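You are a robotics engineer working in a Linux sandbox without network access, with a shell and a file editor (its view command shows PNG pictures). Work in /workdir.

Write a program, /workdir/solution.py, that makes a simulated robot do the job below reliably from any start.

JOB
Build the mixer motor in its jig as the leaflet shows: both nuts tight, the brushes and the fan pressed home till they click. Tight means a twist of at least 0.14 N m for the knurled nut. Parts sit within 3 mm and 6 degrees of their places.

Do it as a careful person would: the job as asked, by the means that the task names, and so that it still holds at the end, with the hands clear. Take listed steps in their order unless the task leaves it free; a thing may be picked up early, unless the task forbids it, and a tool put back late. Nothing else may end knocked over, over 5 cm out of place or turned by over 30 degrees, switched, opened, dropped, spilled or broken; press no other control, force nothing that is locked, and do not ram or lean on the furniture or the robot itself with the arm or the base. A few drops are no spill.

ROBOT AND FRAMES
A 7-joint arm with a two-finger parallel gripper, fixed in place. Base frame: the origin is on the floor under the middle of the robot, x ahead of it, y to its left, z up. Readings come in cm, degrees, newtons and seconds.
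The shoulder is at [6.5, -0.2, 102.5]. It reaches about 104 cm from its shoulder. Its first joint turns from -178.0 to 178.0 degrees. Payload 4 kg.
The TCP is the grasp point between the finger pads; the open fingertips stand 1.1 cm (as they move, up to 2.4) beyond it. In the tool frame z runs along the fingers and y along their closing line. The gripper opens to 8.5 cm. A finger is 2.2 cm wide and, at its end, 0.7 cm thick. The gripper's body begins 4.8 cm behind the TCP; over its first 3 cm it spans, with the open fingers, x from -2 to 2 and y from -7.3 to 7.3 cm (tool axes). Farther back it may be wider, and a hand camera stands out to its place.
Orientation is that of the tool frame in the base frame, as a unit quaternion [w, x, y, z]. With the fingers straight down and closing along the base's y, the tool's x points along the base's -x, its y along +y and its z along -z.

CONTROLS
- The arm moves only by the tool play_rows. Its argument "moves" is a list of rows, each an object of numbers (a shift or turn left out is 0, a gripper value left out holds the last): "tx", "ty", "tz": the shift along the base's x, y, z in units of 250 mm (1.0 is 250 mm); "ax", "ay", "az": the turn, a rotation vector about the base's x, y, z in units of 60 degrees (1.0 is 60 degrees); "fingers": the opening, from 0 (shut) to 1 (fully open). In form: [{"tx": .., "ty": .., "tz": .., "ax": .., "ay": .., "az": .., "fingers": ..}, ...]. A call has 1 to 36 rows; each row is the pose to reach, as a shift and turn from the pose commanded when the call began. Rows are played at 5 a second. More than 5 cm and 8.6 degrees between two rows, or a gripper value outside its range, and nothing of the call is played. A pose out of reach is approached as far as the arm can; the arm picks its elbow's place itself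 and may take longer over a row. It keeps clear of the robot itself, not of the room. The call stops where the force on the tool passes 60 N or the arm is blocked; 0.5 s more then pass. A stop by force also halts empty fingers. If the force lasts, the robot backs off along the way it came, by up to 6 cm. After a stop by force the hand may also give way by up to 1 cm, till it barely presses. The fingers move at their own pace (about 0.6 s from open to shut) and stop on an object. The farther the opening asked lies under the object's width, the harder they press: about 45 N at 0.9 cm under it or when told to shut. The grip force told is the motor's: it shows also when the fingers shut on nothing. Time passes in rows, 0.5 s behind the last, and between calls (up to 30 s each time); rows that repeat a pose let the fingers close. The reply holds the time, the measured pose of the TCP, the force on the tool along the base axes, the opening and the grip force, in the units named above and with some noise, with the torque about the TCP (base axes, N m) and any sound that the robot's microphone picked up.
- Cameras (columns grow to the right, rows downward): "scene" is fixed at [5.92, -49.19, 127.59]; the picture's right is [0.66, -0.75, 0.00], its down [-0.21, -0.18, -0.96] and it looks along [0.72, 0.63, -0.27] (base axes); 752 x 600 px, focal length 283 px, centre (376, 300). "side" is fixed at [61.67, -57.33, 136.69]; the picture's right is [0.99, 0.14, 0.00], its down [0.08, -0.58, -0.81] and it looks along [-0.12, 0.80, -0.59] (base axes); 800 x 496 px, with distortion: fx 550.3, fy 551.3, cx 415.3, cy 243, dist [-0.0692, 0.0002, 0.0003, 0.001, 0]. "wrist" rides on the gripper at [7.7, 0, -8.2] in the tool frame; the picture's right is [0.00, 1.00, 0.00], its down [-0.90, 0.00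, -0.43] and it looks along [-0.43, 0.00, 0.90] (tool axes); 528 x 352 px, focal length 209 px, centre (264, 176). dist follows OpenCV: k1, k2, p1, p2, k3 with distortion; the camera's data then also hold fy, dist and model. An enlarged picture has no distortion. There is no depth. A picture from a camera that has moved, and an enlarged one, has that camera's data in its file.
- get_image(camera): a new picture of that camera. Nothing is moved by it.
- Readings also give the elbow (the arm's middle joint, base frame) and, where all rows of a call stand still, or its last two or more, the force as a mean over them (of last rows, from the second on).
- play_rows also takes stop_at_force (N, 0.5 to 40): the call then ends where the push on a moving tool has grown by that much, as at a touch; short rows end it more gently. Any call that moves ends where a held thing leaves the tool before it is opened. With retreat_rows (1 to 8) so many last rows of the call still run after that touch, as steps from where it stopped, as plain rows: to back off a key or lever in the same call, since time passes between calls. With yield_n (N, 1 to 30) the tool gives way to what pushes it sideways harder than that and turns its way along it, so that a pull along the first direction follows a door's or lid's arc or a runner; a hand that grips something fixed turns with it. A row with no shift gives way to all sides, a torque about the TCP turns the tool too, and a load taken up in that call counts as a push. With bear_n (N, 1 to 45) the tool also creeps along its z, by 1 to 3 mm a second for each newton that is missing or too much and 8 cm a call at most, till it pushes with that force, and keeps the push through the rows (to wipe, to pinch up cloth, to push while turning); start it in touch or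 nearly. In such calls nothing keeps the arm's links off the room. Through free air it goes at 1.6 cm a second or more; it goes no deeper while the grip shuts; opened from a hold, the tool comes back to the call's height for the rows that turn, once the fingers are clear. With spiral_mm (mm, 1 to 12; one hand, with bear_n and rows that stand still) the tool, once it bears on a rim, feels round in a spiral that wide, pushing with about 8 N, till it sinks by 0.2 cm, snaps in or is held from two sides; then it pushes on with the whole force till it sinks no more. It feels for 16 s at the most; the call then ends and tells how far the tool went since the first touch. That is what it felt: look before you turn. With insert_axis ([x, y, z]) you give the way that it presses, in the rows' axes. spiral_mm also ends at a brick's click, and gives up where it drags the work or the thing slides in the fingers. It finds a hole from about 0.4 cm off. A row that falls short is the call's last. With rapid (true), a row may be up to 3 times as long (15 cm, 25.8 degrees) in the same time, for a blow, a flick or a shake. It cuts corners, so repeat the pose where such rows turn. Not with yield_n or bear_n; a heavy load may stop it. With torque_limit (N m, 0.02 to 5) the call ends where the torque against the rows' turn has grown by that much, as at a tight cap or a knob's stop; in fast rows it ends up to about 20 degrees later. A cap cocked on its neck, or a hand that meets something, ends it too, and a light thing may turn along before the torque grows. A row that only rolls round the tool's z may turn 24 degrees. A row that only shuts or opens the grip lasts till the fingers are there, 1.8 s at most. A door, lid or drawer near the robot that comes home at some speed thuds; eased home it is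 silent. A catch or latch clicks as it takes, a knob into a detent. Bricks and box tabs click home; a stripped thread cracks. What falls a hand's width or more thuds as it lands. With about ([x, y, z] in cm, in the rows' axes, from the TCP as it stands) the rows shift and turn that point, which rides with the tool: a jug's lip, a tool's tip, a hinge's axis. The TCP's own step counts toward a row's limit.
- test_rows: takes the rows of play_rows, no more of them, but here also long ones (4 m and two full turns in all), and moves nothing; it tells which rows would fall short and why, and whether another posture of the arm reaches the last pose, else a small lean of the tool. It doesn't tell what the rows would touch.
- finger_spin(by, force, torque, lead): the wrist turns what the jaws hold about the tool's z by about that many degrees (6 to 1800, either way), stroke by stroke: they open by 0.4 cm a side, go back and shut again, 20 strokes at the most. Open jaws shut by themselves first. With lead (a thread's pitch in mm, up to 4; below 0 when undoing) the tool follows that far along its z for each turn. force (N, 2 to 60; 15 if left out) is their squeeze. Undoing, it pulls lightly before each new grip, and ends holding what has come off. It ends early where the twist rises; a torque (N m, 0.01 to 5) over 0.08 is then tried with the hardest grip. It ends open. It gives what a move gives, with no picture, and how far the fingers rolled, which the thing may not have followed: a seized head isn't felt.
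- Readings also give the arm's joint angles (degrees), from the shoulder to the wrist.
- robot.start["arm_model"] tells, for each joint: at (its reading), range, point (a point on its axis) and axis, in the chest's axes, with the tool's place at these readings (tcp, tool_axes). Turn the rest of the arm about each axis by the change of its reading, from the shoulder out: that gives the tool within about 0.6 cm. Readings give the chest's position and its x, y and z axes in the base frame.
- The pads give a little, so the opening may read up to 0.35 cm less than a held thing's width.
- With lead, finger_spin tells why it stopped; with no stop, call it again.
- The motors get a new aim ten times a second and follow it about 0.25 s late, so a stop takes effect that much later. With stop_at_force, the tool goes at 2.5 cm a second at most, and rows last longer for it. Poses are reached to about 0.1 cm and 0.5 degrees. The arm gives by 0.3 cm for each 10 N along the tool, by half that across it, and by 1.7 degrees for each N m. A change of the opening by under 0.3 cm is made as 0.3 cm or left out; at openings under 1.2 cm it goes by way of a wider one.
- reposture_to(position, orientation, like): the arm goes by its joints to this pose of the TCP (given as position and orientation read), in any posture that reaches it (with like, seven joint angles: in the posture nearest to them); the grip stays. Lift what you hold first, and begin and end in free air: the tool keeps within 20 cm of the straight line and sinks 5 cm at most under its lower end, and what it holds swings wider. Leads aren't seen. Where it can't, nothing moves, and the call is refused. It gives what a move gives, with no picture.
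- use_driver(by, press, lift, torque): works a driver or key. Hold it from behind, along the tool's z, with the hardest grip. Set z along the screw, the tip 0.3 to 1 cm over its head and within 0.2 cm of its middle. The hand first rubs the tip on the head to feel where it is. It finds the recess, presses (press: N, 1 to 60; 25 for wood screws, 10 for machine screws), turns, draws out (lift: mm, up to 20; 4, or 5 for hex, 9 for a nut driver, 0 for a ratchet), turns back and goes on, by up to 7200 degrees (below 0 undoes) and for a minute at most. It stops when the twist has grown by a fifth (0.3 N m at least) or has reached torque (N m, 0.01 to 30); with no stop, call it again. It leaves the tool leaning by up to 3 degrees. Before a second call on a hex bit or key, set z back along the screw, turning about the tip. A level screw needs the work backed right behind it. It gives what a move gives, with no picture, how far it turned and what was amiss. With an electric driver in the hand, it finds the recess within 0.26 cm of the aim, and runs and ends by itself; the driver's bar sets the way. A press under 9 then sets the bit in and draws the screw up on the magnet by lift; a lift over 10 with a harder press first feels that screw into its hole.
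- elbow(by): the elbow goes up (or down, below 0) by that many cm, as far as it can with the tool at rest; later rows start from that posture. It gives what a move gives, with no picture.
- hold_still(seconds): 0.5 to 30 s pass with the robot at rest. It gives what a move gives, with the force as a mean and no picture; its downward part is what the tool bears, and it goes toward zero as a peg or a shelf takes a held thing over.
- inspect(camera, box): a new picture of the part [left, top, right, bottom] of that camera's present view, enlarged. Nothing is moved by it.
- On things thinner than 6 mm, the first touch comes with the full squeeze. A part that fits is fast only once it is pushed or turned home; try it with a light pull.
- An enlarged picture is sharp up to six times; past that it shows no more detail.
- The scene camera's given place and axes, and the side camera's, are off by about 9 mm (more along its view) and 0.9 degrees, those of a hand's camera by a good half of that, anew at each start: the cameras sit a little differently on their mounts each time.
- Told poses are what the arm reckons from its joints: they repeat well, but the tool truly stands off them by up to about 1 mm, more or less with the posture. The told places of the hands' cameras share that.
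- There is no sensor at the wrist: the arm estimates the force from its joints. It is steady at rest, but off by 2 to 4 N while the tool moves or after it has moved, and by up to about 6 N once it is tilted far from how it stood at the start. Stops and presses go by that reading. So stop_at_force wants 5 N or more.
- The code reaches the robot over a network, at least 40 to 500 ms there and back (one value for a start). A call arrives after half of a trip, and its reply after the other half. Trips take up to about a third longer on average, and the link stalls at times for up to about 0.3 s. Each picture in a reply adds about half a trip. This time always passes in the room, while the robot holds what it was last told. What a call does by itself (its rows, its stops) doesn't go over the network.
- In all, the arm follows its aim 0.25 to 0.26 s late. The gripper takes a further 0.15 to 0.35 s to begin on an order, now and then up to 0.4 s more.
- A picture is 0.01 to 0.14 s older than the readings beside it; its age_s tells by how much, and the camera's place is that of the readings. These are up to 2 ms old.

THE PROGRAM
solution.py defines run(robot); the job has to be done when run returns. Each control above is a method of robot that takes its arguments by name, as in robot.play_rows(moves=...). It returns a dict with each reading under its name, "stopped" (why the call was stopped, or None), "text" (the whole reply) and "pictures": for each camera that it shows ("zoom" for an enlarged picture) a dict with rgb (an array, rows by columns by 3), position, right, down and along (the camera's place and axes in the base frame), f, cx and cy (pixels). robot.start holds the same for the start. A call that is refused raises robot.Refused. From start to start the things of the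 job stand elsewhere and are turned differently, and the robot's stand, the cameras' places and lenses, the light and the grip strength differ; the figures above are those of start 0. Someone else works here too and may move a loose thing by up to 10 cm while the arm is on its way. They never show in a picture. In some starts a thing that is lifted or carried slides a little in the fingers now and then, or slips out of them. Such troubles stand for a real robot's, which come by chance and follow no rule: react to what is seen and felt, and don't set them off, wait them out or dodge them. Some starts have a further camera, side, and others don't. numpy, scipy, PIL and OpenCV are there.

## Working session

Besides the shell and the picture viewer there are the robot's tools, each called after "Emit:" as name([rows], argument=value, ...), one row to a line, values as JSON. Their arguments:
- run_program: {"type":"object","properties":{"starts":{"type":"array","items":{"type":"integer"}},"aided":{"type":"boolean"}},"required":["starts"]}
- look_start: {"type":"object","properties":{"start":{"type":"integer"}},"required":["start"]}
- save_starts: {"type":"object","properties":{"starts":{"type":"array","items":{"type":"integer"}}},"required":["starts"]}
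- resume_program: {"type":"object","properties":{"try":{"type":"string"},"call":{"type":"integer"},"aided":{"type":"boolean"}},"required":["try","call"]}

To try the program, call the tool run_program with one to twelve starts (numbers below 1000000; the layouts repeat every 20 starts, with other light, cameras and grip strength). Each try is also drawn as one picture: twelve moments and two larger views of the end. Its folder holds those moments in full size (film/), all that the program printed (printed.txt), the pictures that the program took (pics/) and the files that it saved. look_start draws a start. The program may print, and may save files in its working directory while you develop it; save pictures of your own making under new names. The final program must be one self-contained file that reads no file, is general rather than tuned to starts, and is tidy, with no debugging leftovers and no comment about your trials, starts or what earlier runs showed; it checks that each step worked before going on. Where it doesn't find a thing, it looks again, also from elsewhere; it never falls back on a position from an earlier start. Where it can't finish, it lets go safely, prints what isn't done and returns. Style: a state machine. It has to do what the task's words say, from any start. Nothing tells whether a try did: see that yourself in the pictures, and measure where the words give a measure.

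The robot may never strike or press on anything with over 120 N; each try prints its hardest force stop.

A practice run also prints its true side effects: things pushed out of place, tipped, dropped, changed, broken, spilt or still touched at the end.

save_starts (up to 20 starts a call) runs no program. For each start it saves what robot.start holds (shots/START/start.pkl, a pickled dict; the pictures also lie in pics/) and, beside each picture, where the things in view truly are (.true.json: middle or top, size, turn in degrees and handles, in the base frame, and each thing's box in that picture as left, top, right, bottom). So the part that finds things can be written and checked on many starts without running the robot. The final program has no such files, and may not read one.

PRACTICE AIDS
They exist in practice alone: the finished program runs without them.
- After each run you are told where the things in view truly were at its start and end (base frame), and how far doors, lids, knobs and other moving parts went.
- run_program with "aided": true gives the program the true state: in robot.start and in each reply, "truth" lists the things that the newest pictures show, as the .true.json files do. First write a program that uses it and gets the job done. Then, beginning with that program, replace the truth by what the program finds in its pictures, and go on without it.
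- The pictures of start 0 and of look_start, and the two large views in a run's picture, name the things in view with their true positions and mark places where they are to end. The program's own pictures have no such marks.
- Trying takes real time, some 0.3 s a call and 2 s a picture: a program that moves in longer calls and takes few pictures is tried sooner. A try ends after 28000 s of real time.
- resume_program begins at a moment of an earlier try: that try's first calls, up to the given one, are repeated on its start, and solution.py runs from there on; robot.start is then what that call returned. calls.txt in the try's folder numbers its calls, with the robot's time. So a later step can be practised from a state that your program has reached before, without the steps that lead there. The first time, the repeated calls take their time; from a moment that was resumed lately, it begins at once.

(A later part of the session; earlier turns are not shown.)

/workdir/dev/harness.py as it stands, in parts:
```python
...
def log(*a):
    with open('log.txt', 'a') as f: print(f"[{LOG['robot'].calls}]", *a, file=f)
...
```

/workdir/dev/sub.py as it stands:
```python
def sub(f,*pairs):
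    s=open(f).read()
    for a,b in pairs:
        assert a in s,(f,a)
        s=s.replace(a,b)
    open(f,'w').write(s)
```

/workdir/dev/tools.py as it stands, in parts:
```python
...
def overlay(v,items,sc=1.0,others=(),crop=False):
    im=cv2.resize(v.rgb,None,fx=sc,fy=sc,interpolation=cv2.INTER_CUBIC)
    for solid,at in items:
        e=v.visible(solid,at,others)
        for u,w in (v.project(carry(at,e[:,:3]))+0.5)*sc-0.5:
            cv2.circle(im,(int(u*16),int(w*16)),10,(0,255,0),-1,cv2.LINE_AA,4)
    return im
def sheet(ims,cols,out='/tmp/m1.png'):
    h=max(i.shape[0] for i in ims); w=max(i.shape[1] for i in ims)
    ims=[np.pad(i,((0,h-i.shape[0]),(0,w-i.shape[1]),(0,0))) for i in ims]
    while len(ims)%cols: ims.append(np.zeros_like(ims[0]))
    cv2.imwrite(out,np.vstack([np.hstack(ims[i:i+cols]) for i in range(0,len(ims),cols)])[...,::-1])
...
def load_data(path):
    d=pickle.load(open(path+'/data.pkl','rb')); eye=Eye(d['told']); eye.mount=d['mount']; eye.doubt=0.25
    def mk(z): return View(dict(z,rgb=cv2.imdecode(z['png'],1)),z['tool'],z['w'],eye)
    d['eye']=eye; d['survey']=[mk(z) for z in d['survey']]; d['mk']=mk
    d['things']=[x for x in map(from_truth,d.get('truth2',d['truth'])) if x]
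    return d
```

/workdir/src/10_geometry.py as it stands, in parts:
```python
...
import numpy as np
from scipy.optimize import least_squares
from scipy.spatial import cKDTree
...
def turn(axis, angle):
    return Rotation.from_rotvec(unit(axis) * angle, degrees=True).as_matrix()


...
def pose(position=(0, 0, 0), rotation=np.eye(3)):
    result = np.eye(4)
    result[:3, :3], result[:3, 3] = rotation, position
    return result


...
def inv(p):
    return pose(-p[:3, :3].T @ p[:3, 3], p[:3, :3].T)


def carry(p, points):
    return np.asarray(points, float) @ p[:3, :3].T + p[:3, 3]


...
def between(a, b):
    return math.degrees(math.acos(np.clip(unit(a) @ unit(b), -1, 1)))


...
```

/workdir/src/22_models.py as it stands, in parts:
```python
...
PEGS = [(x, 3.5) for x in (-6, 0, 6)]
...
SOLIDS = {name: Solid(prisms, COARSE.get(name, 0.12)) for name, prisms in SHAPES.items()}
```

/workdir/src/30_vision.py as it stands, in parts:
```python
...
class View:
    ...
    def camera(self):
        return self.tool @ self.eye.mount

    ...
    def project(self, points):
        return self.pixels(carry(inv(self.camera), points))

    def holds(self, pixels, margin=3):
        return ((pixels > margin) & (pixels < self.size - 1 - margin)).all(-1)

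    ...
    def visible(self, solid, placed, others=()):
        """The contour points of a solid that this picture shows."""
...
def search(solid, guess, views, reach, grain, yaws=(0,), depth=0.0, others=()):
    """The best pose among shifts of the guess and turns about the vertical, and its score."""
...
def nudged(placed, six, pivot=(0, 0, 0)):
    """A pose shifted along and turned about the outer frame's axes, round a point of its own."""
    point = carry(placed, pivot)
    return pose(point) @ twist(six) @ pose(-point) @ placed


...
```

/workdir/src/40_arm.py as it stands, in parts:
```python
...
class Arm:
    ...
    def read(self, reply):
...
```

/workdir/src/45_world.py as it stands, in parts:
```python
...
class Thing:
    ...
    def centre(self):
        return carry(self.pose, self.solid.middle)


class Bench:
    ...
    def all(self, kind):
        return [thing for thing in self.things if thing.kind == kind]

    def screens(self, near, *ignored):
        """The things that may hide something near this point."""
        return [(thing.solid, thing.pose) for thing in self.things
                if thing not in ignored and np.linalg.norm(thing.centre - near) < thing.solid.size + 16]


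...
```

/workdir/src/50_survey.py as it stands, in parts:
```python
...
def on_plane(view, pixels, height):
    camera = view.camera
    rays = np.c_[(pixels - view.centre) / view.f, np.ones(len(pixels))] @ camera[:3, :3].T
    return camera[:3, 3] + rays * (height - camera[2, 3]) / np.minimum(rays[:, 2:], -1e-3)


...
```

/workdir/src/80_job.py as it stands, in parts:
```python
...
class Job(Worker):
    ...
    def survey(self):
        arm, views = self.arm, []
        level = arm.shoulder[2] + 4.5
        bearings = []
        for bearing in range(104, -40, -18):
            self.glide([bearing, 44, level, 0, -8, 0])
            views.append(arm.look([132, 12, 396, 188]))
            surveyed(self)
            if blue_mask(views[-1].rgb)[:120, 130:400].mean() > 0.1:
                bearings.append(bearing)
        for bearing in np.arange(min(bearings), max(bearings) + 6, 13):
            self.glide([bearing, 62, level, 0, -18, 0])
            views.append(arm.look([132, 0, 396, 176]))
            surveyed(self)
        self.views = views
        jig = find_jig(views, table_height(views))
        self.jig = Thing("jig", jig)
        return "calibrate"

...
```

View /tmp/m1.png

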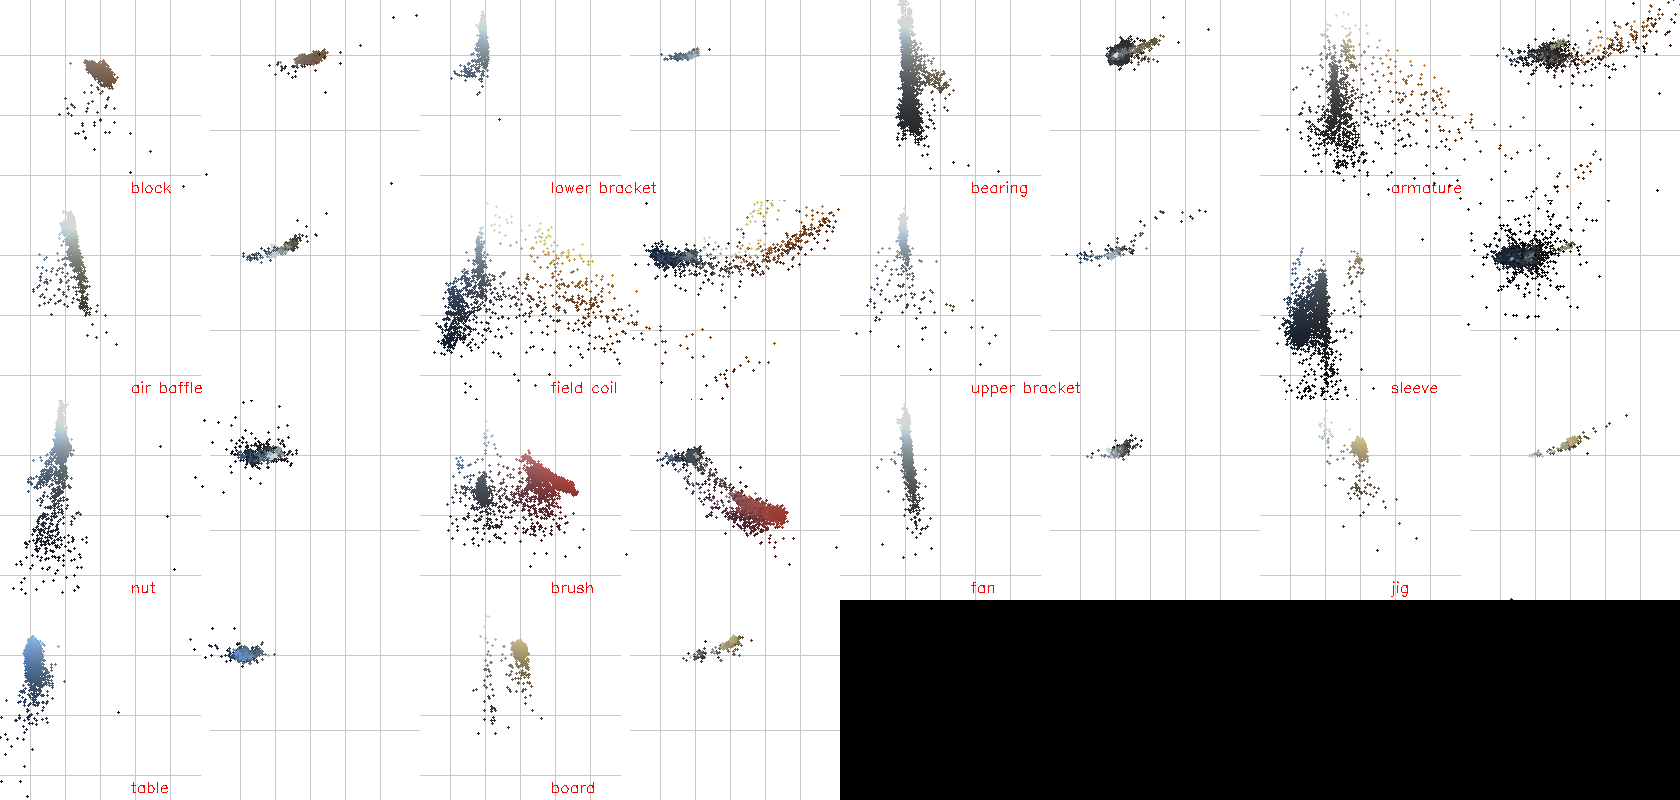

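```bash
cd /workdir && cat > src/48_colour.py <<'E'


# ---------------------------------------------------------------- colours, measured against the table's blue

def ramp(x, start, end):
    return np.clip((x - start) / (end - start), 0, 1)


def table_colour(pictures):
    """The mean colour of the bluest things in sight."""
    pixels = np.vstack([rgb[::4, ::4, :3].reshape(-1, 3) for rgb in pictures]).astype(np.float32) + 2
    pixels = pixels[pixels.sum(1) > np.percentile(pixels.sum(1), 25)]
    blueness = pixels[:, 2] / pixels[:, 0]
    return np.median(pixels[blueness > np.percentile(blueness, 85) * 0.9], axis=0)


HUES = {
    "table": lambda light, warm, green: ramp(warm, 0.32, 0.18) * ramp(light, -1.2, -0.8),
    "pale": lambda light, warm, green: ramp(warm, 0.2, 0.36) * ramp(warm, 0.85, 0.7) * ramp(light, -0.7, -0.3),
    "dark": lambda light, warm, green: ramp(light, -0.4, -0.8) * ramp(warm, 1.1, 0.8),
    "wood": lambda light, warm, green: ramp(warm, 0.7, 0.85) * ramp(warm, 1.4, 1.2) * ramp(green, 0, 0.03) * ramp(light, -0.8, -0.5),
    "brown": lambda light, warm, green: ramp(warm, 0.7, 0.85) * ramp(green, 0.04, 0.01) * ramp(green, -0.17, -0.11),
    "red": lambda light, warm, green: ramp(warm, 0.7, 1.0) * ramp(green, -0.1, -0.2),
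    "copper": lambda light, warm, green: ramp(warm, 1.1, 1.3) * ramp(green, -0.17, -0.08),
}


def hue_map(view, *hues):
    """How far each pixel has one of these hues, from 0 to 1."""
    r, g, b = np.moveaxis(np.log((cv2.GaussianBlur(view.rgb, (0, 0), 0.7).astype(np.float32) + 2) / view.eye.table), -1, 0)
    light, warm = (r + g + b) / 3, r - b
    table = np.abs(warm) < 0.15
    if table.mean() > 0.05:
        light = light - np.percentile(light[table], 60)
    return np.minimum(sum(HUES[hue](light, warm, g - (r + b) / 2) for hue in hues), 1).astype(np.float32)


def silhouette(view, solid, placed, grow=0.0):
    """The pixels that a solid covers, with a rim of `grow` cm."""
    local = carry(inv(view.camera) @ placed, solid.skin)
    local = local[local[:, 2] > 3]
    pixels = np.round(view.pixels(local)).astype(int)
    mask = np.zeros(view.rgb.shape[:2], np.uint8)
    inside = view.holds(pixels, -1)
    if not inside.any():
        return mask > 0
    mask[pixels[inside, 1], pixels[inside, 0]] = 1
    scale = view.f / local[inside, 2].min()
    bridge = 1.7 * solid.step * scale + 1
    mask = cv2.distanceTransform(1 - mask, cv2.DIST_L2, 3) <= bridge + max(grow, 0) * scale
    return cv2.distanceTransform(mask.astype(np.uint8), cv2.DIST_L2, 3) > bridge - min(grow, 0) * scale
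E
cat > src/55_census.py <<'E'


# ---------------------------------------------------------------- finding the things on the bench

# How many there are of a kind, its hues, and the attitudes in which it rests, each with the
# turn about the vertical after which it looks the same (0: any turn).
Kind = namedtuple("Kind", "count hues rests")
UPRIGHT, LYING = np.eye(3), turn(Y, 90)
KINDS = {
    "leaflet": Kind(1, ("pale", "dark", "brown", "wood"), [(turn(X, 62.5), 360)]),
    "board": Kind(1, ("wood",), [(UPRIGHT, 360)]),
    "block": Kind(1, ("brown",), [(UPRIGHT, 90)]),
    "armature": Kind(1, ("dark", "copper", "pale", "wood"), [(LYING, 360)]),
    "field coil": Kind(1, ("dark", "copper", "pale"), [(UPRIGHT, 180)]),
    "lower bracket": Kind(1, ("pale",), [(UPRIGHT, 180)]),
    "upper bracket": Kind(1, ("pale",), [(UPRIGHT, 180)]),
    "air baffle": Kind(1, ("pale",), [(UPRIGHT, 180)]),
    "fan": Kind(1, ("pale",), [(UPRIGHT, 30)]),
    "brush": Kind(2, ("red",), [(UPRIGHT, 360)]),
    "bearing": Kind(2, ("pale", "dark"), [(UPRIGHT, 0)]),
    "nut": Kind(2, ("pale",), [(UPRIGHT, 0)]),
    "sleeve": Kind(2, ("dark",), [(UPRIGHT, 0), (LYING, 180)]),
}


def at_rest(solid, rotation, point):
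    """The pose in which a solid, turned so, has its middle over the point and its foot at the point's height."""
    lowest = (solid.creases[:, :3] @ rotation[2]).min()
    return pose(np.r_[point[:2] - rotation[:2] @ solid.middle, point[2] - lowest], rotation)


class Chart:
    """What some views show of the bench, laid out on a grid."""

    def __init__(self, bench, views, centre, reach, cell=0.4):
        self.bench, self.views, self.cell = bench, views, cell
        across = np.arange(-reach, reach + cell / 2, cell)
        self.points = np.stack(np.meshgrid(centre[0] + across, centre[1] + across, [bench.height], indexing="ij"), -1)[:, :, 0]
        self.open = [np.ones(view.rgb.shape[:2], np.float32) for view in views]

    def blank(self, thing):
        """Count the pixels of a known thing as telling nothing about others."""
        for view, pixels in zip(self.views, self.open):
            pixels[silhouette(view, thing.solid, thing.pose, 0.15)] = 0

    def gather(self, maps, points):
        """The mean of the views' maps at these points, and how many views show each."""
        total, count = np.zeros(points.shape[:2], np.float32), np.zeros(points.shape[:2], np.float32)
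        for view, values, pixels in zip(self.views, maps, self.open):
            frame = inv(view.camera).astype(np.float32)
            grid = view.pixels(points.astype(np.float32) @ frame[:3, :3].T + frame[:3, 3]).astype(np.float32)
            total += cv2.remap(values * pixels, grid, None, cv2.INTER_LINEAR)
            count += cv2.remap(pixels, grid, None, cv2.INTER_LINEAR)
        return total / np.maximum(count, 0.3), count

    def hue(self, *hues):
        return self.gather([hue_map(view, *hues) for view in self.views], self.points)

    def stencil(self, kind, rotation):
        """The top of a thing and a rim round it, in cells: for each, its height (or -1)."""
        solid = SOLIDS[kind]
        skin = solid.skin[solid.skin[:, 0] < 0] if kind == "brush" else solid.skin
        points = carry(at_rest(solid, rotation, np.zeros(3)), skin)
        points = points[points[:, 2] < 8]
        half = int(np.abs(points[:, :2]).max() / self.cell) + 5
        cells = np.round(points[:, :2] / self.cell).astype(int) + half
        top = np.full((2 * half + 1,) * 2, -1, np.float32)
        np.maximum.at(top, tuple(cells.T), points[:, 2])
        top = cv2.morphologyEx(top, cv2.MORPH_CLOSE, np.ones((3, 3) if solid.step > 0.2 else (1, 1)))
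        away, nearest = distance_transform_edt(top < 0, return_indices=True)
        return top, np.where((away > 1.1) & (away < 3.1), top[tuple(nearest)], -1)

    def proposals(self, kind, allowed, most):
        """Poses at which the kind's hues fill its outline and stop at its rim, the likeliest first."""
        solid, maps = SOLIDS[kind], [hue_map(view, *KINDS[kind].hues) for view in self.views]
        floor = self.points.copy()
        if solid.size < 4:
            floor[..., 2] = self.bench.support(self.points, kind)
        layers, found = {}, []
        for rest, period in KINDS[kind].rests:
            best, turns = np.full(allowed.shape, -1.0), np.zeros(allowed.shape)
            for yaw in np.arange(0, period or 1, np.clip(50 / solid.size, 4, 30)):
                means = []
                for heights in self.stencil(kind, turn(Z, yaw) @ rest):
                    levels, total, weight = np.round(heights / 0.8), 0, 0
                    for level in np.unique(levels[heights >= 0]):
                        if level not in layers:
                            value, count = self.gather(maps, floor + 0.8 * level * Z)
                            layers[level] = np.dstack([value, np.ones_like(value)]) * np.minimum(count, 1)[..., None]
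                        kernel = ((levels == level) & (heights >= 0)).astype(np.float32) / (heights >= 0).sum()
                        sums = cv2.filter2D(layers[level], -1, kernel, borderType=cv2.BORDER_CONSTANT)
                        total, weight = total + sums[..., 0], weight + sums[..., 1]
                    means.append(total / np.maximum(weight, 0.6))
                score = np.where(allowed, means[0] - 0.7 * means[1], -1)
                turns[score > best] = yaw
                best = np.maximum(best, score)
            peaks = np.argwhere((best > 0.12) & (best == maximum_filter(best, 2 * int(solid.size / 2 / self.cell) + 3)))
            found += [(best[i, j], at_rest(solid, turn(Z, turns[i, j]) @ rest, floor[i, j]), period) for i, j in peaks]
        return sorted(found, key=lambda f: -f[0])[:most]

    def confirm(self, kind, guess, period):
        """Fit a proposal to the edges in the views that show it best. Returns the pose and how well it fits."""
        solid = SOLIDS[kind]
        middle = carry(guess, solid.middle)
        points = carry(guess, solid.skin[::max(1, len(solid.skin) // 60)])
        views = sorted(self.views, key=lambda view: between(view.camera[:3, 3] - middle, Z) / 90 - view.holds(view.project(points)).mean())[:4]
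        screens = self.bench.screens(middle)
        grain, step = max(0.2, solid.size / 45), np.clip(25 / solid.size, 2, 10)
        guesses = [guess]
        if period == 360 and kind != "leaflet":
            pivot = (-0.85, 0, 0) if kind == "brush" else solid.middle
            guesses = [nudged(guess, (0, 0, 0, 0, 0, yaw), pivot) for yaw in range(0, 360, 30 if kind == "brush" else 180)]
        tried = [search(solid, start, views, 5 * grain, grain, (-step, 0, step) if period else (0,), 2 * grain, screens) for start in guesses]
        return max(tried, key=lambda pair: pair[1])


def census(chart, wanted, allowed):
    """Find the wanted kinds (a list, with repeats) and put them on the bench. Returns the new things."""
    bench, new = chart.bench, []
    for thing in bench.things:
        if thing.kind not in ("jig", "board"):
            chart.blank(thing)
    for kind in KINDS:
        if kind not in wanted:
            continue
        found = []
        for hue, guess, period in chart.proposals(kind, allowed, 3 + 2 * wanted.count(kind)):
            placed, edge = chart.confirm(kind, guess, period)
            found.append((hue + 1.5 * edge, hue, edge, Thing(kind, placed)))
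        found.sort(key=lambda f: -f[0])
        note("census " + kind, found=found)
        for score, hue, edge, thing in found:
            taken = [other for other in new if other.kind == kind]
            if len(taken) < wanted.count(kind) and score > 0.55 and not any(np.linalg.norm(other.centre - thing.centre) < 1.3 for other in taken):
                new.append(thing)
                bench.things.append(thing)
                if kind != "board":
                    chart.blank(thing)
    return new


def table_top(chart):
    """The outline of the table, as far as the chart shows it."""
    blue, count = chart.hue("table")
    cells = cv2.morphologyEx(((blue > 0.8) & (count > 0.9)).astype(np.uint8), cv2.MORPH_OPEN, np.ones((7, 7)))
    return cv2.convexHull(chart.points[cells > 0][:, :2].astype(np.float32))[:, 0]


def inset(outline, points):
    """How far points lie inside a convex outline."""
    sides = np.roll(outline, -1, 0) - outline
    normals = sides[:, ::-1] * (-1, 1) / np.linalg.norm(sides, axis=1, keepdims=True)
    normals *= np.sign(((outline.mean(0) - outline) * normals).sum(1))[:, None]
    return (points[..., :2] @ normals.T - (outline * normals).sum(1)).min(-1)
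E
python - <<'E'
exec(open('dev/sub.py').read())
sub('src/10_geometry.py',('from scipy.optimize','from scipy.ndimage import distance_transform_edt, maximum_filter\nfrom scipy.optimize'))
sub('src/45_world.py',('''    def screens(self''','''    def support(self, points, kind):
        """The height of what a thing of this kind would stand on at these points."""
        height = np.full(points.shape[:-1], float(self.height))
        for thing in self.all("jig") + self.all("board"):
            local, plate = carry(inv(thing.pose), points)[..., :2], thing.solid.prisms[0]
            height[(np.abs(local) < plate.half).all(-1)] = self.height + plate.z1
            for peg in PEGS if (thing.kind, kind) == ("board", "bearing") else ():
                height[np.linalg.norm(local - peg, axis=-1) < 1.0] = self.height + 1.4
        return height

    def screens(self'''))
E
cat > dev/t_census.py <<'E'
exec(open('/workdir/dev/tools.py').read())
import os,time
V=int(os.environ.get('V',0))
for p in sys.argv[1:]:
    if not os.path.exists(p+'/data.pkl'): continue
    d=load_data(p); views=d['survey']; d['eye'].table=table_colour([v.rgb for v in views]); t0=time.time()
    def err(th):
        T=[t for t in d['things'] if t.kind==th.kind]
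        return min([np.linalg.norm((t.centre-th.centre)) for t in T] or [-1])
    rows=[]
    def note(what,found=(),**k):
        n=KINDS[what[7:]].count; e=[err(f[3]) for f in found]
        good=[f[0] for f,x in zip(found,e) if x<1.2]; bad=[f[0] for f,x in zip(found,e) if x>=1.2]
        rows.append(f"{what[7:].replace(' ','')[:6]} {'/'.join(f'{g:.2f}' for g in good[:n]) or '-'}|{max(bad or [0]):.2f}")
        if V: print('  ',what,[(round(float(f[1]),2),round(f[2],2),round(float(x),1)) for f,x in zip(found,e)],round(time.time()-t0))
    bench=Bench(d['jig'][2,3]); jig=Thing('jig',d['jig']); bench.things=[jig]
    chart=Chart(bench,views,jig.centre,62)
    outline=table_top(chart); r=np.linalg.norm((chart.points-d['shoulder'])[...,:2],axis=-1)
    new=census(chart,[k for k,v in KINDS.items() for _ in range(v.count)],(inset(outline,chart.points)>0)&(r<100))
    miss=[t.kind for t in d['things'] if not any(n.kind==t.kind and np.linalg.norm(n.centre-t.centre)<1.2 for n in new)]
    print(p[-2:],f'{time.time()-t0:.0f}s',' '.join(rows),'MISS',miss,flush=True)
E
V=1 python dev/t_census.py runs/037_start29
```

```text
   census leaflet [(0.63, 0.65, 14.0), (0.52, 0.26, 43.4), (0.34, 0.35, 43.7), (0.57, 0.07, 80.9), (0.48, 0.04, 80.3)] 12
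   census board [(0.89, 0.59, 0.4), (0.6, 0.34, 23.8), (0.12, 0.13, 39.2)] 16
   census block [(0.84, 0.71, 0.1)] 16
   census armature [(0.79, 0.37, 0.2), (0.83, 0.21, 47.0), (0.67, 0.11, 18.3), (0.63, 0.11, 27.1), (0.62, 0.1, 34.4)] 21
   census field coil [(0.6, 0.23, 33.2), (0.57, 0.23, 24.7), (0.58, 0.16, 21.9), (0.57, 0.1, 20.3), (0.61, 0.06, 28.3)] 23
   census lower bracket [(0.84, 0.49, 0.3), (0.85, 0.32, 21.2), (0.71, 0.28, 38.5), (0.72, 0.09, 27.3), (0.53, 0.13, 37.9)] 25
   census upper bracket [(0.83, 0.57, 0.1), (0.63, 0.15, 33.4), (0.69, 0.1, 29.0), (0.75, 0.06, 24.5), (0.7, 0.09, 40.9)] 26
   census air baffle [(0.82, 0.7, 0.2), (0.62, 0.23, 64.6), (0.63, 0.18, 60.7), (0.6, 0.15, 44.4), (0.52, 0.1, 52.0)] 27
   census fan [(0.83, 0.32, 0.4), (0.7, 0.13, 52.3), (0.72, 0.1, 32.8), (0.54, 0.17, 38.8), (0.58, 0.09, 46.4)] 28
   census brush [(0.75, 0.45, 0.0), (0.69, 0.39, 0.2)] 30
   census bearing [(0.65, 0.69, 0.2), (0.61, 0.67, 0.2), (0.68, 0.28, 34.0), (0.6, 0.31, 30.3), (0.59, 0.17, 20.9), (0.61, 0.13, 45.1), (0.61, 0.11, 31.3)] 30
   census nut [(0.8, 0.73, 0.2), (0.71, 0.7, 0.0), (0.71, 0.31, 35.2), (0.75, 0.26, 41.3), (0.61, 0.2, 44.3), (0.67, 0.07, 38.2), (0.62, 0.09, 39.8)] 30
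   census sleeve [(0.98, 0.62, 15.3), (0.63, 0.22, 63.5), (0.68, 0.15, 16.2), (0.66, 0.15, 16.0), (0.62, 0.12, 63.3), (0.64, 0.1, 65.4), (0.65, 0.09, 64.8)] 31
29 31s leafle -|1.60 board 1.77|1.10 block 1.91|0.00 armatu 1.34|1.14 fieldc -|0.96 lowerb 1.57|1.33 upperb 1.69|0.85 airbaf 1.88|0.97 fan 1.30|0.89 brush 1.42/1.27|0.00 bearin 1.68/1.61|1.09 nut 1.89/1.77|1.18 sleeve -|1.91 MISS ['leaflet', 'field coil', 'sleeve', 'sleeve']
```

```bash
cd /workdir && cat >> dev/t_census.py <<'E'
    if V:
        ims=[]
        for hs in (('table',),('pale',),('dark',)):
            m,c=chart.hue(*hs); im=np.dstack([m*255]*3); im[c<0.5]=(0,0,90); im[(inset(outline,chart.points)<0)]*=(1,0.6,0.6)
            im=np.ascontiguousarray(cv2.resize(im.astype(np.uint8),None,fx=1.6,fy=1.6))
            for th,col in [(t,(0,255,0)) for t in d['things']]*(hs==('table',))+[(t,(255,0,0)) for t in new]*(hs==('table',)):
                q=(th.skin[:,:2]-chart.points[0,0,:2])/chart.cell*1.6
                cv2.polylines(im,[cv2.convexHull(q[:,::-1].astype(np.int32))],True,col,1)
            ims.append(im)
        sheet(ims+[overlay(v,[(t.solid,t.pose) for t in new]) for v in views[-6::2]],3)
E
V=1 python dev/t_census.py runs/037_start29 | tail -1
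```

```text
29 31s leafle -|1.60 board 1.77|1.10 block 1.91|0.00 armatu 1.34|1.14 fieldc -|0.96 lowerb 1.57|1.33 upperb 1.69|0.85 airbaf 1.88|0.97 fan 1.30|0.89 brush 1.42/1.27|0.00 bearin 1.68/1.61|1.09 nut 1.89/1.77|1.18 sleeve -|1.91 MISS ['leaflet', 'field coil', 'sleeve', 'sleeve']
```

View /tmp/m1.png

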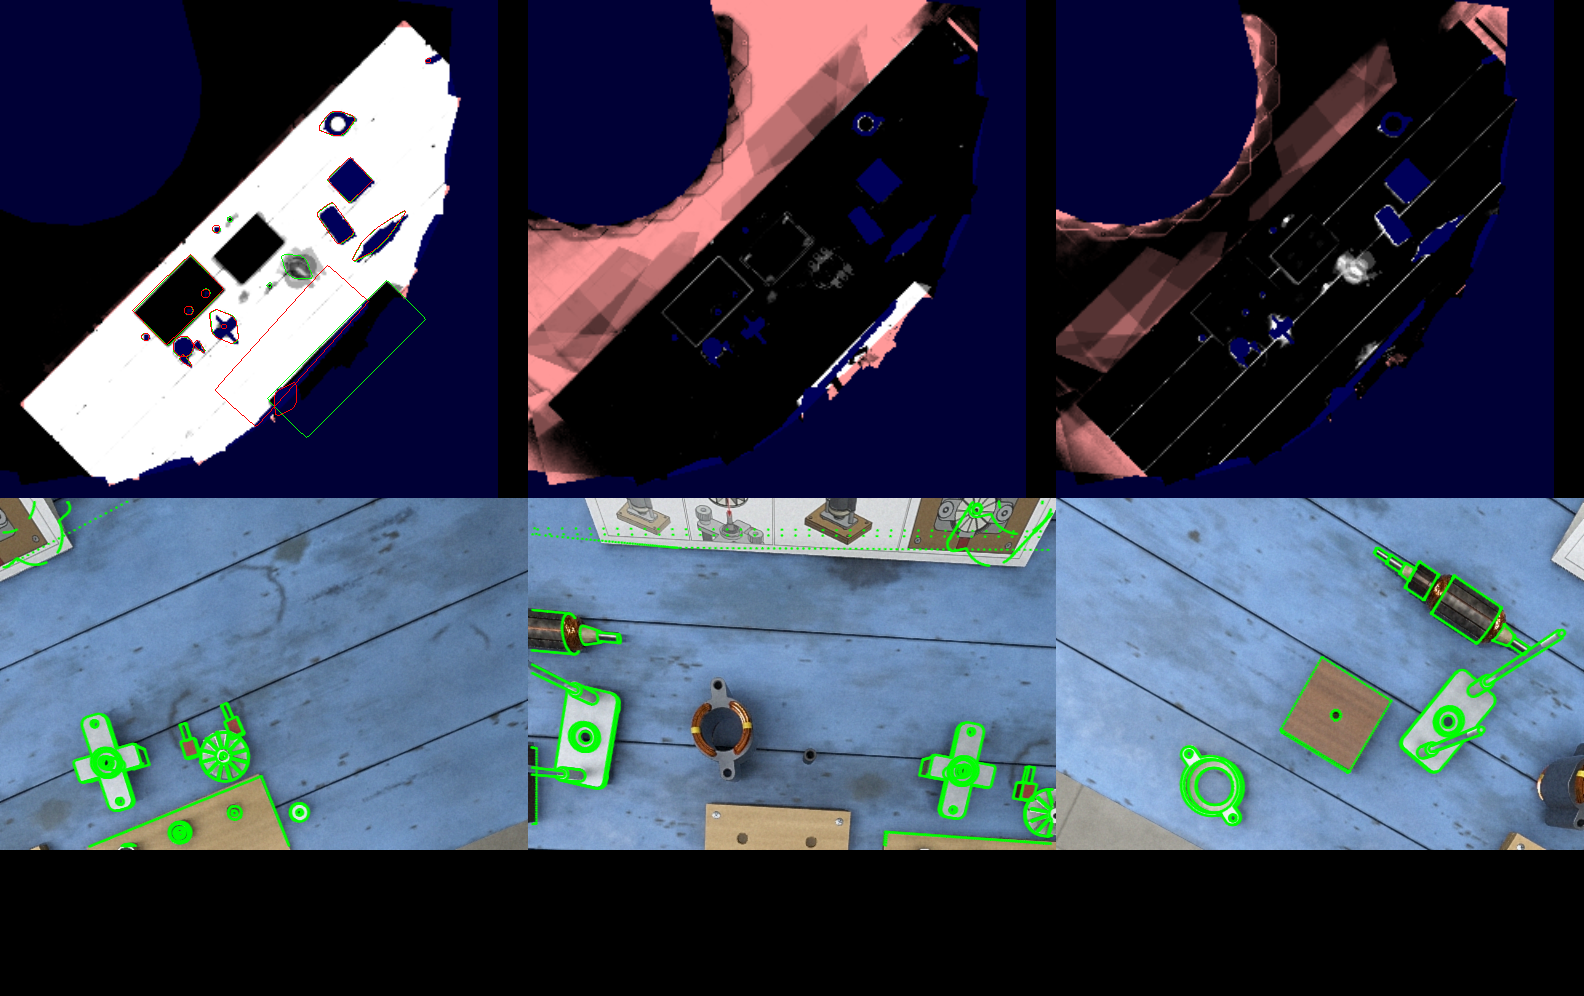

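```bash
cd /workdir && python - <<'E'
exec(open('dev/sub.py').read())
sub('src/48_colour.py',('''    return cv2.distanceTransform(mask.astype(np.uint8), cv2.DIST_L2, 3) > bridge - min(grow, 0) * scale''','''    return binary_fill_holes(cv2.distanceTransform(mask.astype(np.uint8), cv2.DIST_L2, 3) > bridge)'''),("max(grow, 0) * scale","grow * scale"))
sub('src/10_geometry.py',('import distance_transform_edt','import binary_fill_holes, distance_transform_edt'))
s=open('src/55_census.py').read()
a=s.index('def census(')
s=s[:a]+'''def inset(outline, points):
    """How far points lie inside a convex outline."""
    sides = np.roll(outline, -1, 0) - outline
    normals = sides[:, ::-1] * (-1, 1) / np.linalg.norm(sides, axis=1, keepdims=True)
    normals *= np.sign(((outline.mean(0) - outline) * normals).sum(1))[:, None]
    depth = np.full(points.shape[:-1], np.inf)
    for corner, normal in zip(outline, normals):
        depth = np.minimum(depth, (points[..., :2] - corner) @ normal)
    return depth


def table_outline(chart):
    blue, count = chart.hue("table")
    cells = cv2.morphologyEx(((blue > 0.8) & (count > 0.9)).astype(np.uint8), cv2.MORPH_OPEN, np.ones((7, 7)))
    return cv2.convexHull(chart.points[cells > 0][:, :2].astype(np.float32))[:, 0]


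def find_leaflet(chart, viewer):
    """The leaflet stands on its long edge and faces the viewer: table before its foot, paper behind."""
    (blue, count), (paper, _) = chart.hue("table"), chart.hue("pale")
    seen = np.minimum(count, 1)
    ahead = chart.points - viewer
    cells = np.arange(-round(26 / chart.cell), round(26 / chart.cell) + 1) * chart.cell
    offsets = np.stack(np.meshgrid(cells, cells, [0.0], indexing="ij"), -1)[:, :, 0]
    best = (0.0, None)
    for yaw in range(0, 360, 3):
        x, y, _ = np.moveaxis(offsets @ turn(Z, yaw), -1, 0)
        sheet = (np.abs(x) < 21) & (y > 0) & (y < 3)
        around = (np.abs(x) < 25) & (np.abs(y) < 3) & ~sheet
        score = sum(cv2.filter2D(hue * seen, -1, (zone / zone.sum()).astype(np.float32), borderType=cv2.BORDER_CONSTANT)
                    for hue, zone in ((paper - blue, sheet), (blue - paper, around)))
        score[ahead @ turn(Z, yaw)[:, 1] < 0.5 * np.hypot(ahead[..., 0], ahead[..., 1])] = 0
        if score.max() > best[0]:
            best = (score.max(), pose(chart.points.reshape(-1, 3)[score.argmax()], turn(Z, yaw) @ turn(X, 62.5)))
    note("leaflet", score=best[0])
    return [Thing("leaflet", best[1])] if best[0] > 0.7 else []


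def census(chart, wanted):
    """Find the wanted kinds (a list, with repeats) and put them on the bench. Returns the new things."""
    bench, new = chart.bench, []
    chart.keep_to(bench.outline)
    for thing in bench.things:
        if thing.kind not in ("jig", "board") or "board" in wanted:
            chart.blank(thing)
    for kind in KINDS:
        if kind not in wanted:
            continue
        found = []
        for hue, guess, period in chart.proposals(kind, 3 + 2 * wanted.count(kind)):
            placed, edge = chart.confirm(kind, guess, period)
            found.append((hue + 1.5 * edge, hue, edge, Thing(kind, placed)))
        found.sort(key=lambda f: -f[0])
        note("census " + kind, found=found)
        for score, hue, edge, thing in found:
            taken = [other for other in new if other.kind == kind]
            if len(taken) < wanted.count(kind) and score > 0.55 and not any(np.linalg.norm(other.centre - thing.centre) < 1.3 for other in taken):
                new.append(thing)
                bench.things.append(thing)
                if kind != "board":
                    chart.blank(thing)
    return new
'''
open('src/55_census.py','w').write(s)
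sub('src/55_census.py',
('''    "leaflet": Kind(1, ("pale", "dark", "brown", "wood"), [(turn(X, 62.5), 360)]),
''',''),
('''    def gather(self''','''    def keep_to(self, outline):
        """Count the pixels beyond the table's edge as telling nothing."""
        for view, pixels in zip(self.views, self.open):
            grid = np.stack(np.meshgrid(np.arange(2, view.size[0], 4), np.arange(2, view.size[1], 4)), -1)
            inside = inset(outline, on_plane(view, grid.reshape(-1, 2), self.bench.height)).reshape(grid.shape[:2]) > 0.4
            pixels *= cv2.resize(inside.astype(np.float32), tuple(view.size), interpolation=cv2.INTER_NEAREST)

    def gather(self'''),
("def proposals(self, kind, allowed, most):","def proposals(self, kind, most):"),
("        layers, found = {}, []\n","        layers, found, allowed = {}, [], inset(self.bench.outline, self.points) > 0\n"),
("np.minimum(count, 1)[..., None]","np.minimum(count / 1.5, 1)[..., None]"),
("        points = points[points[:, 2] < 8]\n",""),
('''        top = cv2.morph''','''        top[top > 8] = -1
        top = cv2.morph'''),
(''' and kind != "leaflet"''',''),
('''        return max(tried, key=lambda pair: pair[1])''','''        placed, score = max(tried, key=lambda pair: pair[1])
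        shown, whole = (sum(len(view.visible(solid, placed, others)) for view in views) for others in (screens, ()))
        return placed, score * min(1.0, 1.5 * shown / max(whole, 1))'''),
('''        if thing.kind not in ("jig", "board") or "board" in wanted:''','''        if thing.kind not in ("jig", "board"):'''),
)
sub('dev/t_census.py',("""    outline=table_top(chart); r=np.linalg.norm((chart.points-d['shoulder'])[...,:2],axis=-1)
    new=census(chart,[k for k,v in KINDS.items() for _ in range(v.count)],(inset(outline,chart.points)>0)&(r<100))""","""    outline=bench.outline=table_outline(chart); leaf=find_leaflet(Chart(bench,views,jig.centre,70,0.8),d['shoulder']); bench.things+=leaf
    new=leaf+census(chart,[k for k,v in KINDS.items() for _ in range(v.count)])"""),
("        n=KINDS[","        if what=='leaflet': rows.append(f\"leaf {k['score']:.2f}\"); return\n        n=KINDS["),
("<1.2 for n in new","<(1.2 if t.kind!='leaflet' else 2.5) for n in new"))
E
cat > dev/par.sh <<'E'
#!/bin/bash
# par.sh script args... : split args over two processes
s=$1; shift; export OMP_NUM_THREADS=1 OPENBLAS_NUM_THREADS=1
printf '%s\n' "$@" | xargs -P 2 -n $(( ($# + 1) / 2 )) python $s | sort -s -k1,1
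E
chmod +x dev/par.sh; dev/par.sh dev/t_census.py runs/037_start2[03456789]
```

```text
20 22s leaf 1.67 board 1.85|0.81 block 2.02|0.00 armatu 1.38|0.80 fieldc 1.26|0.83 lowerb 1.68|0.88 upperb 1.62|0.65 airbaf 1.98|0.62 fan 1.56|0.75 brush 1.64/1.64|0.00 bearin 1.71/1.69|1.38 nut 1.61/1.53|0.98 sleeve 1.87|0.99 MISS ['sleeve']
23 21s leaf 1.41 board 1.79|0.97 block 1.89|0.00 armatu 1.10|0.82 fieldc 1.23|0.75 lowerb 1.61|0.83 upperb 1.74|0.62 airbaf 1.75|0.74 fan 1.38|0.63 brush 1.43/1.35|0.00 bearin -|1.03 nut 1.54/1.42|1.05 sleeve 1.77|1.10 MISS ['bearing', 'bearing', 'sleeve']
24 23s leaf 1.66 board 1.82|0.95 block 1.96|0.00 armatu 1.18|0.88 fieldc 1.31|0.93 lowerb 1.68|0.85 upperb 1.66|0.79 airbaf 1.93|0.70 fan 1.59|0.84 brush 1.51/1.47|0.00 bearin 1.71/1.69|1.46 nut 1.76/1.65|0.91 sleeve 1.45/1.30|1.13 MISS []
25 22s leaf 1.70 board 1.78|1.04 block 2.02|0.00 armatu 1.15|0.77 fieldc 1.12|0.73 lowerb 1.56|0.80 upperb 1.70|0.68 airbaf 2.03|0.55 fan 1.54|0.45 brush 1.40/1.38|0.00 bearin 1.70/1.64|1.34 nut 1.75/1.57|0.98 sleeve 1.74|0.99 MISS ['sleeve']
26 23s leaf 1.64 board 1.81|1.07 block 1.98|0.00 armatu 1.09|0.99 fieldc 1.21|0.89 lowerb 1.60|1.04 upperb 1.69|0.75 airbaf 1.99|0.80 fan 1.55|0.80 brush 1.54/1.53|0.00 bearin 1.73/1.60|1.42 nut 1.87/1.76|1.05 sleeve 1.71/1.68|0.91 MISS []
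27 22s leaf 1.70 board 1.68|1.14 block 1.93|0.00 armatu -|0.94 fieldc 1.16|0.70 lowerb 1.66|0.81 upperb 1.70|0.75 airbaf 1.75|0.56 fan 1.34|0.70 brush 1.52/1.48|0.00 bearin -|0.91 nut 1.69/1.67|1.14 sleeve 1.72|1.18 MISS ['bearing', 'armature', 'bearing', 'sleeve']
28 22s leaf 1.68 board 1.86|1.13 block 2.00|0.00 armatu 1.15|0.76 fieldc 1.25|0.70 lowerb 1.64|0.74 upperb 1.69|0.56 airbaf 1.99|0.53 fan 1.54|0.55 brush 1.57/1.42|0.00 bearin 1.60|1.46 nut 1.82|1.43 sleeve 1.82/1.77|1.19 MISS ['bearing', 'nut']
29 21s leaf 1.65 board 1.77|1.10 block 1.91|0.00 armatu 1.34|0.74 fieldc 1.23|0.94 lowerb 1.58|0.73 upperb 1.69|0.59 airbaf 1.88|0.44 fan 1.30|0.30 brush 1.42/1.27|0.00 bearin 1.68/1.61|1.36 nut 1.89/1.77|0.65 sleeve 1.73/1.51|0.85 MISS []
```

```bash
cd /workdir && python - <<'E'
exec(open('dev/sub.py').read())
s=open('dev/t_census.py').read(); s=s[:s.index('    if V:\n        ims')]+'''    for t in d['things']:
        if t.kind in miss and np.min([np.linalg.norm(n.centre-t.centre) for n in new if n.kind==t.kind]+[9])>1.2:
            row=[]
            for v in sorted(views,key=lambda v:between(v.camera[:3,3]-t.centre,Z)-500*v.holds(v.project(t.centre)))[:3]:
                u,w=v.project(t.centre); h=max(35,t.solid.size*11); im=overlay(v,[(n.solid,n.pose) for n in new if n.kind not in('board',)],2.0)
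                row.append(cv2.resize(cv2.getRectSubPix(im,(int(4*h),int(4*h)),(2*u,2*w)),(150,150)))
            im=np.hstack(row); cv2.putText(im,p[-2:]+t.kind,(2,12),0,0.45,(255,255,0)); cv2.imwrite(f'/tmp/miss_{p[-2:]}_{t.kind[:4]}{t.centre[0]:.0f}.png',im[...,::-1])
'''
open('dev/t_census.py','w').write(s)
E
rm -f /tmp/miss_*; V=1 dev/par.sh dev/t_census.py runs/037_start2[0378] | grep -E 'bearing \[|sleeve \[|armature \[' | cut -c1-200; python - <<'E'
exec(open('/workdir/dev/tools.py').read())
sheet([cv2.imread(f)[...,::-1] for f in sorted(glob.glob('/tmp/miss_*'))],3)
E
```

```text
   census armature [(0.79, 0.4, 0.1), (0.6, 0.13, 73.4), (0.56, 0.13, 63.0), (0.59, 0.1, 42.7), (0.59, 0.06, 43.8)] 10
   census bearing [(0.69, 0.68, 0.2), (0.65, 0.69, 0.2), (0.6, 0.51, 13.6), (0.93, 0.15, 33.4), (0.53, 0.18, 29.7), (0.55, 0.15, 30.5), (0.61, 0.06, 47.3)] 19
   census sleeve [(0.71, 0.78, 0.1), (0.71, 0.19, 31.7), (0.78, 0.08, 13.8), (0.71, 0.13, 10.0), (0.67, 0.13, 38.7), (0.76, 0.05, 12.4), (0.7, 0.04, 29.0)] 20
   census armature [(0.64, 0.2, 3.1), (0.68, 0.06, 52.8), (0.62, 0.09, 16.3), (0.59, 0.09, 11.4), (0.57, 0.1, 40.4)] 10
   census bearing [(0.64, 0.18, 23.3), (0.63, 0.18, 30.3), (0.73, 0.08, 18.7), (0.65, 0.11, 40.9), (0.62, 0.1, 35.2), (0.64, 0.04, 53.8), (0.63, 0.01, 48.0)] 19
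   census sleeve [(0.68, 0.69, 0.3), (0.85, 0.22, 19.2), (0.68, 0.3, 14.5), (0.79, 0.19, 22.7), (0.68, 0.23, 20.4), (0.68, 0.09, 12.0), (0.67, 0.06, 10.2)] 20
   census armature [(0.63, 0.31, 0.3), (0.63, 0.12, 35.8), (0.62, 0.11, 17.6), (0.58, 0.09, 29.2), (0.58, 0.07, 14.6)] 10
   census bearing [(0.69, 0.22, 49.0), (0.7, 0.16, 31.7), (0.71, 0.09, 30.2), (0.62, 0.14, 17.5), (0.64, 0.11, 22.6), (0.69, 0.07, 16.2), (0.61, 0.1, 43.4)] 20
   census sleeve [(0.73, 0.69, 0.2), (0.78, 0.21, 18.3), (0.74, 0.21, 34.3), (0.7, 0.23, 20.0), (0.7, 0.22, 29.6), (0.78, 0.16, 20.5), (0.73, 0.11, 32.8)] 21
   census armature [(0.65, 0.34, 0.2), (0.6, 0.11, 36.2), (0.6, 0.08, 15.8), (0.56, 0.07, 39.1), (0.55, 0.07, 42.3)] 10
   census bearing [(0.59, 0.68, 0.2), (0.63, 0.56, 15.0), (0.58, 0.57, 15.0), (0.83, 0.1, 38.6), (0.72, 0.0, 39.6), (0.61, 0.08, 35.1), (0.62, 0.06, 36.2)] 20
   census sleeve [(0.66, 0.77, 0.2), (0.61, 0.77, 0.1), (0.68, 0.34, 10.8), (0.8, 0.25, 31.0), (0.64, 0.26, 32.4), (0.56, 0.19, 32.3), (0.65, 0.13, 31.9)] 21
```

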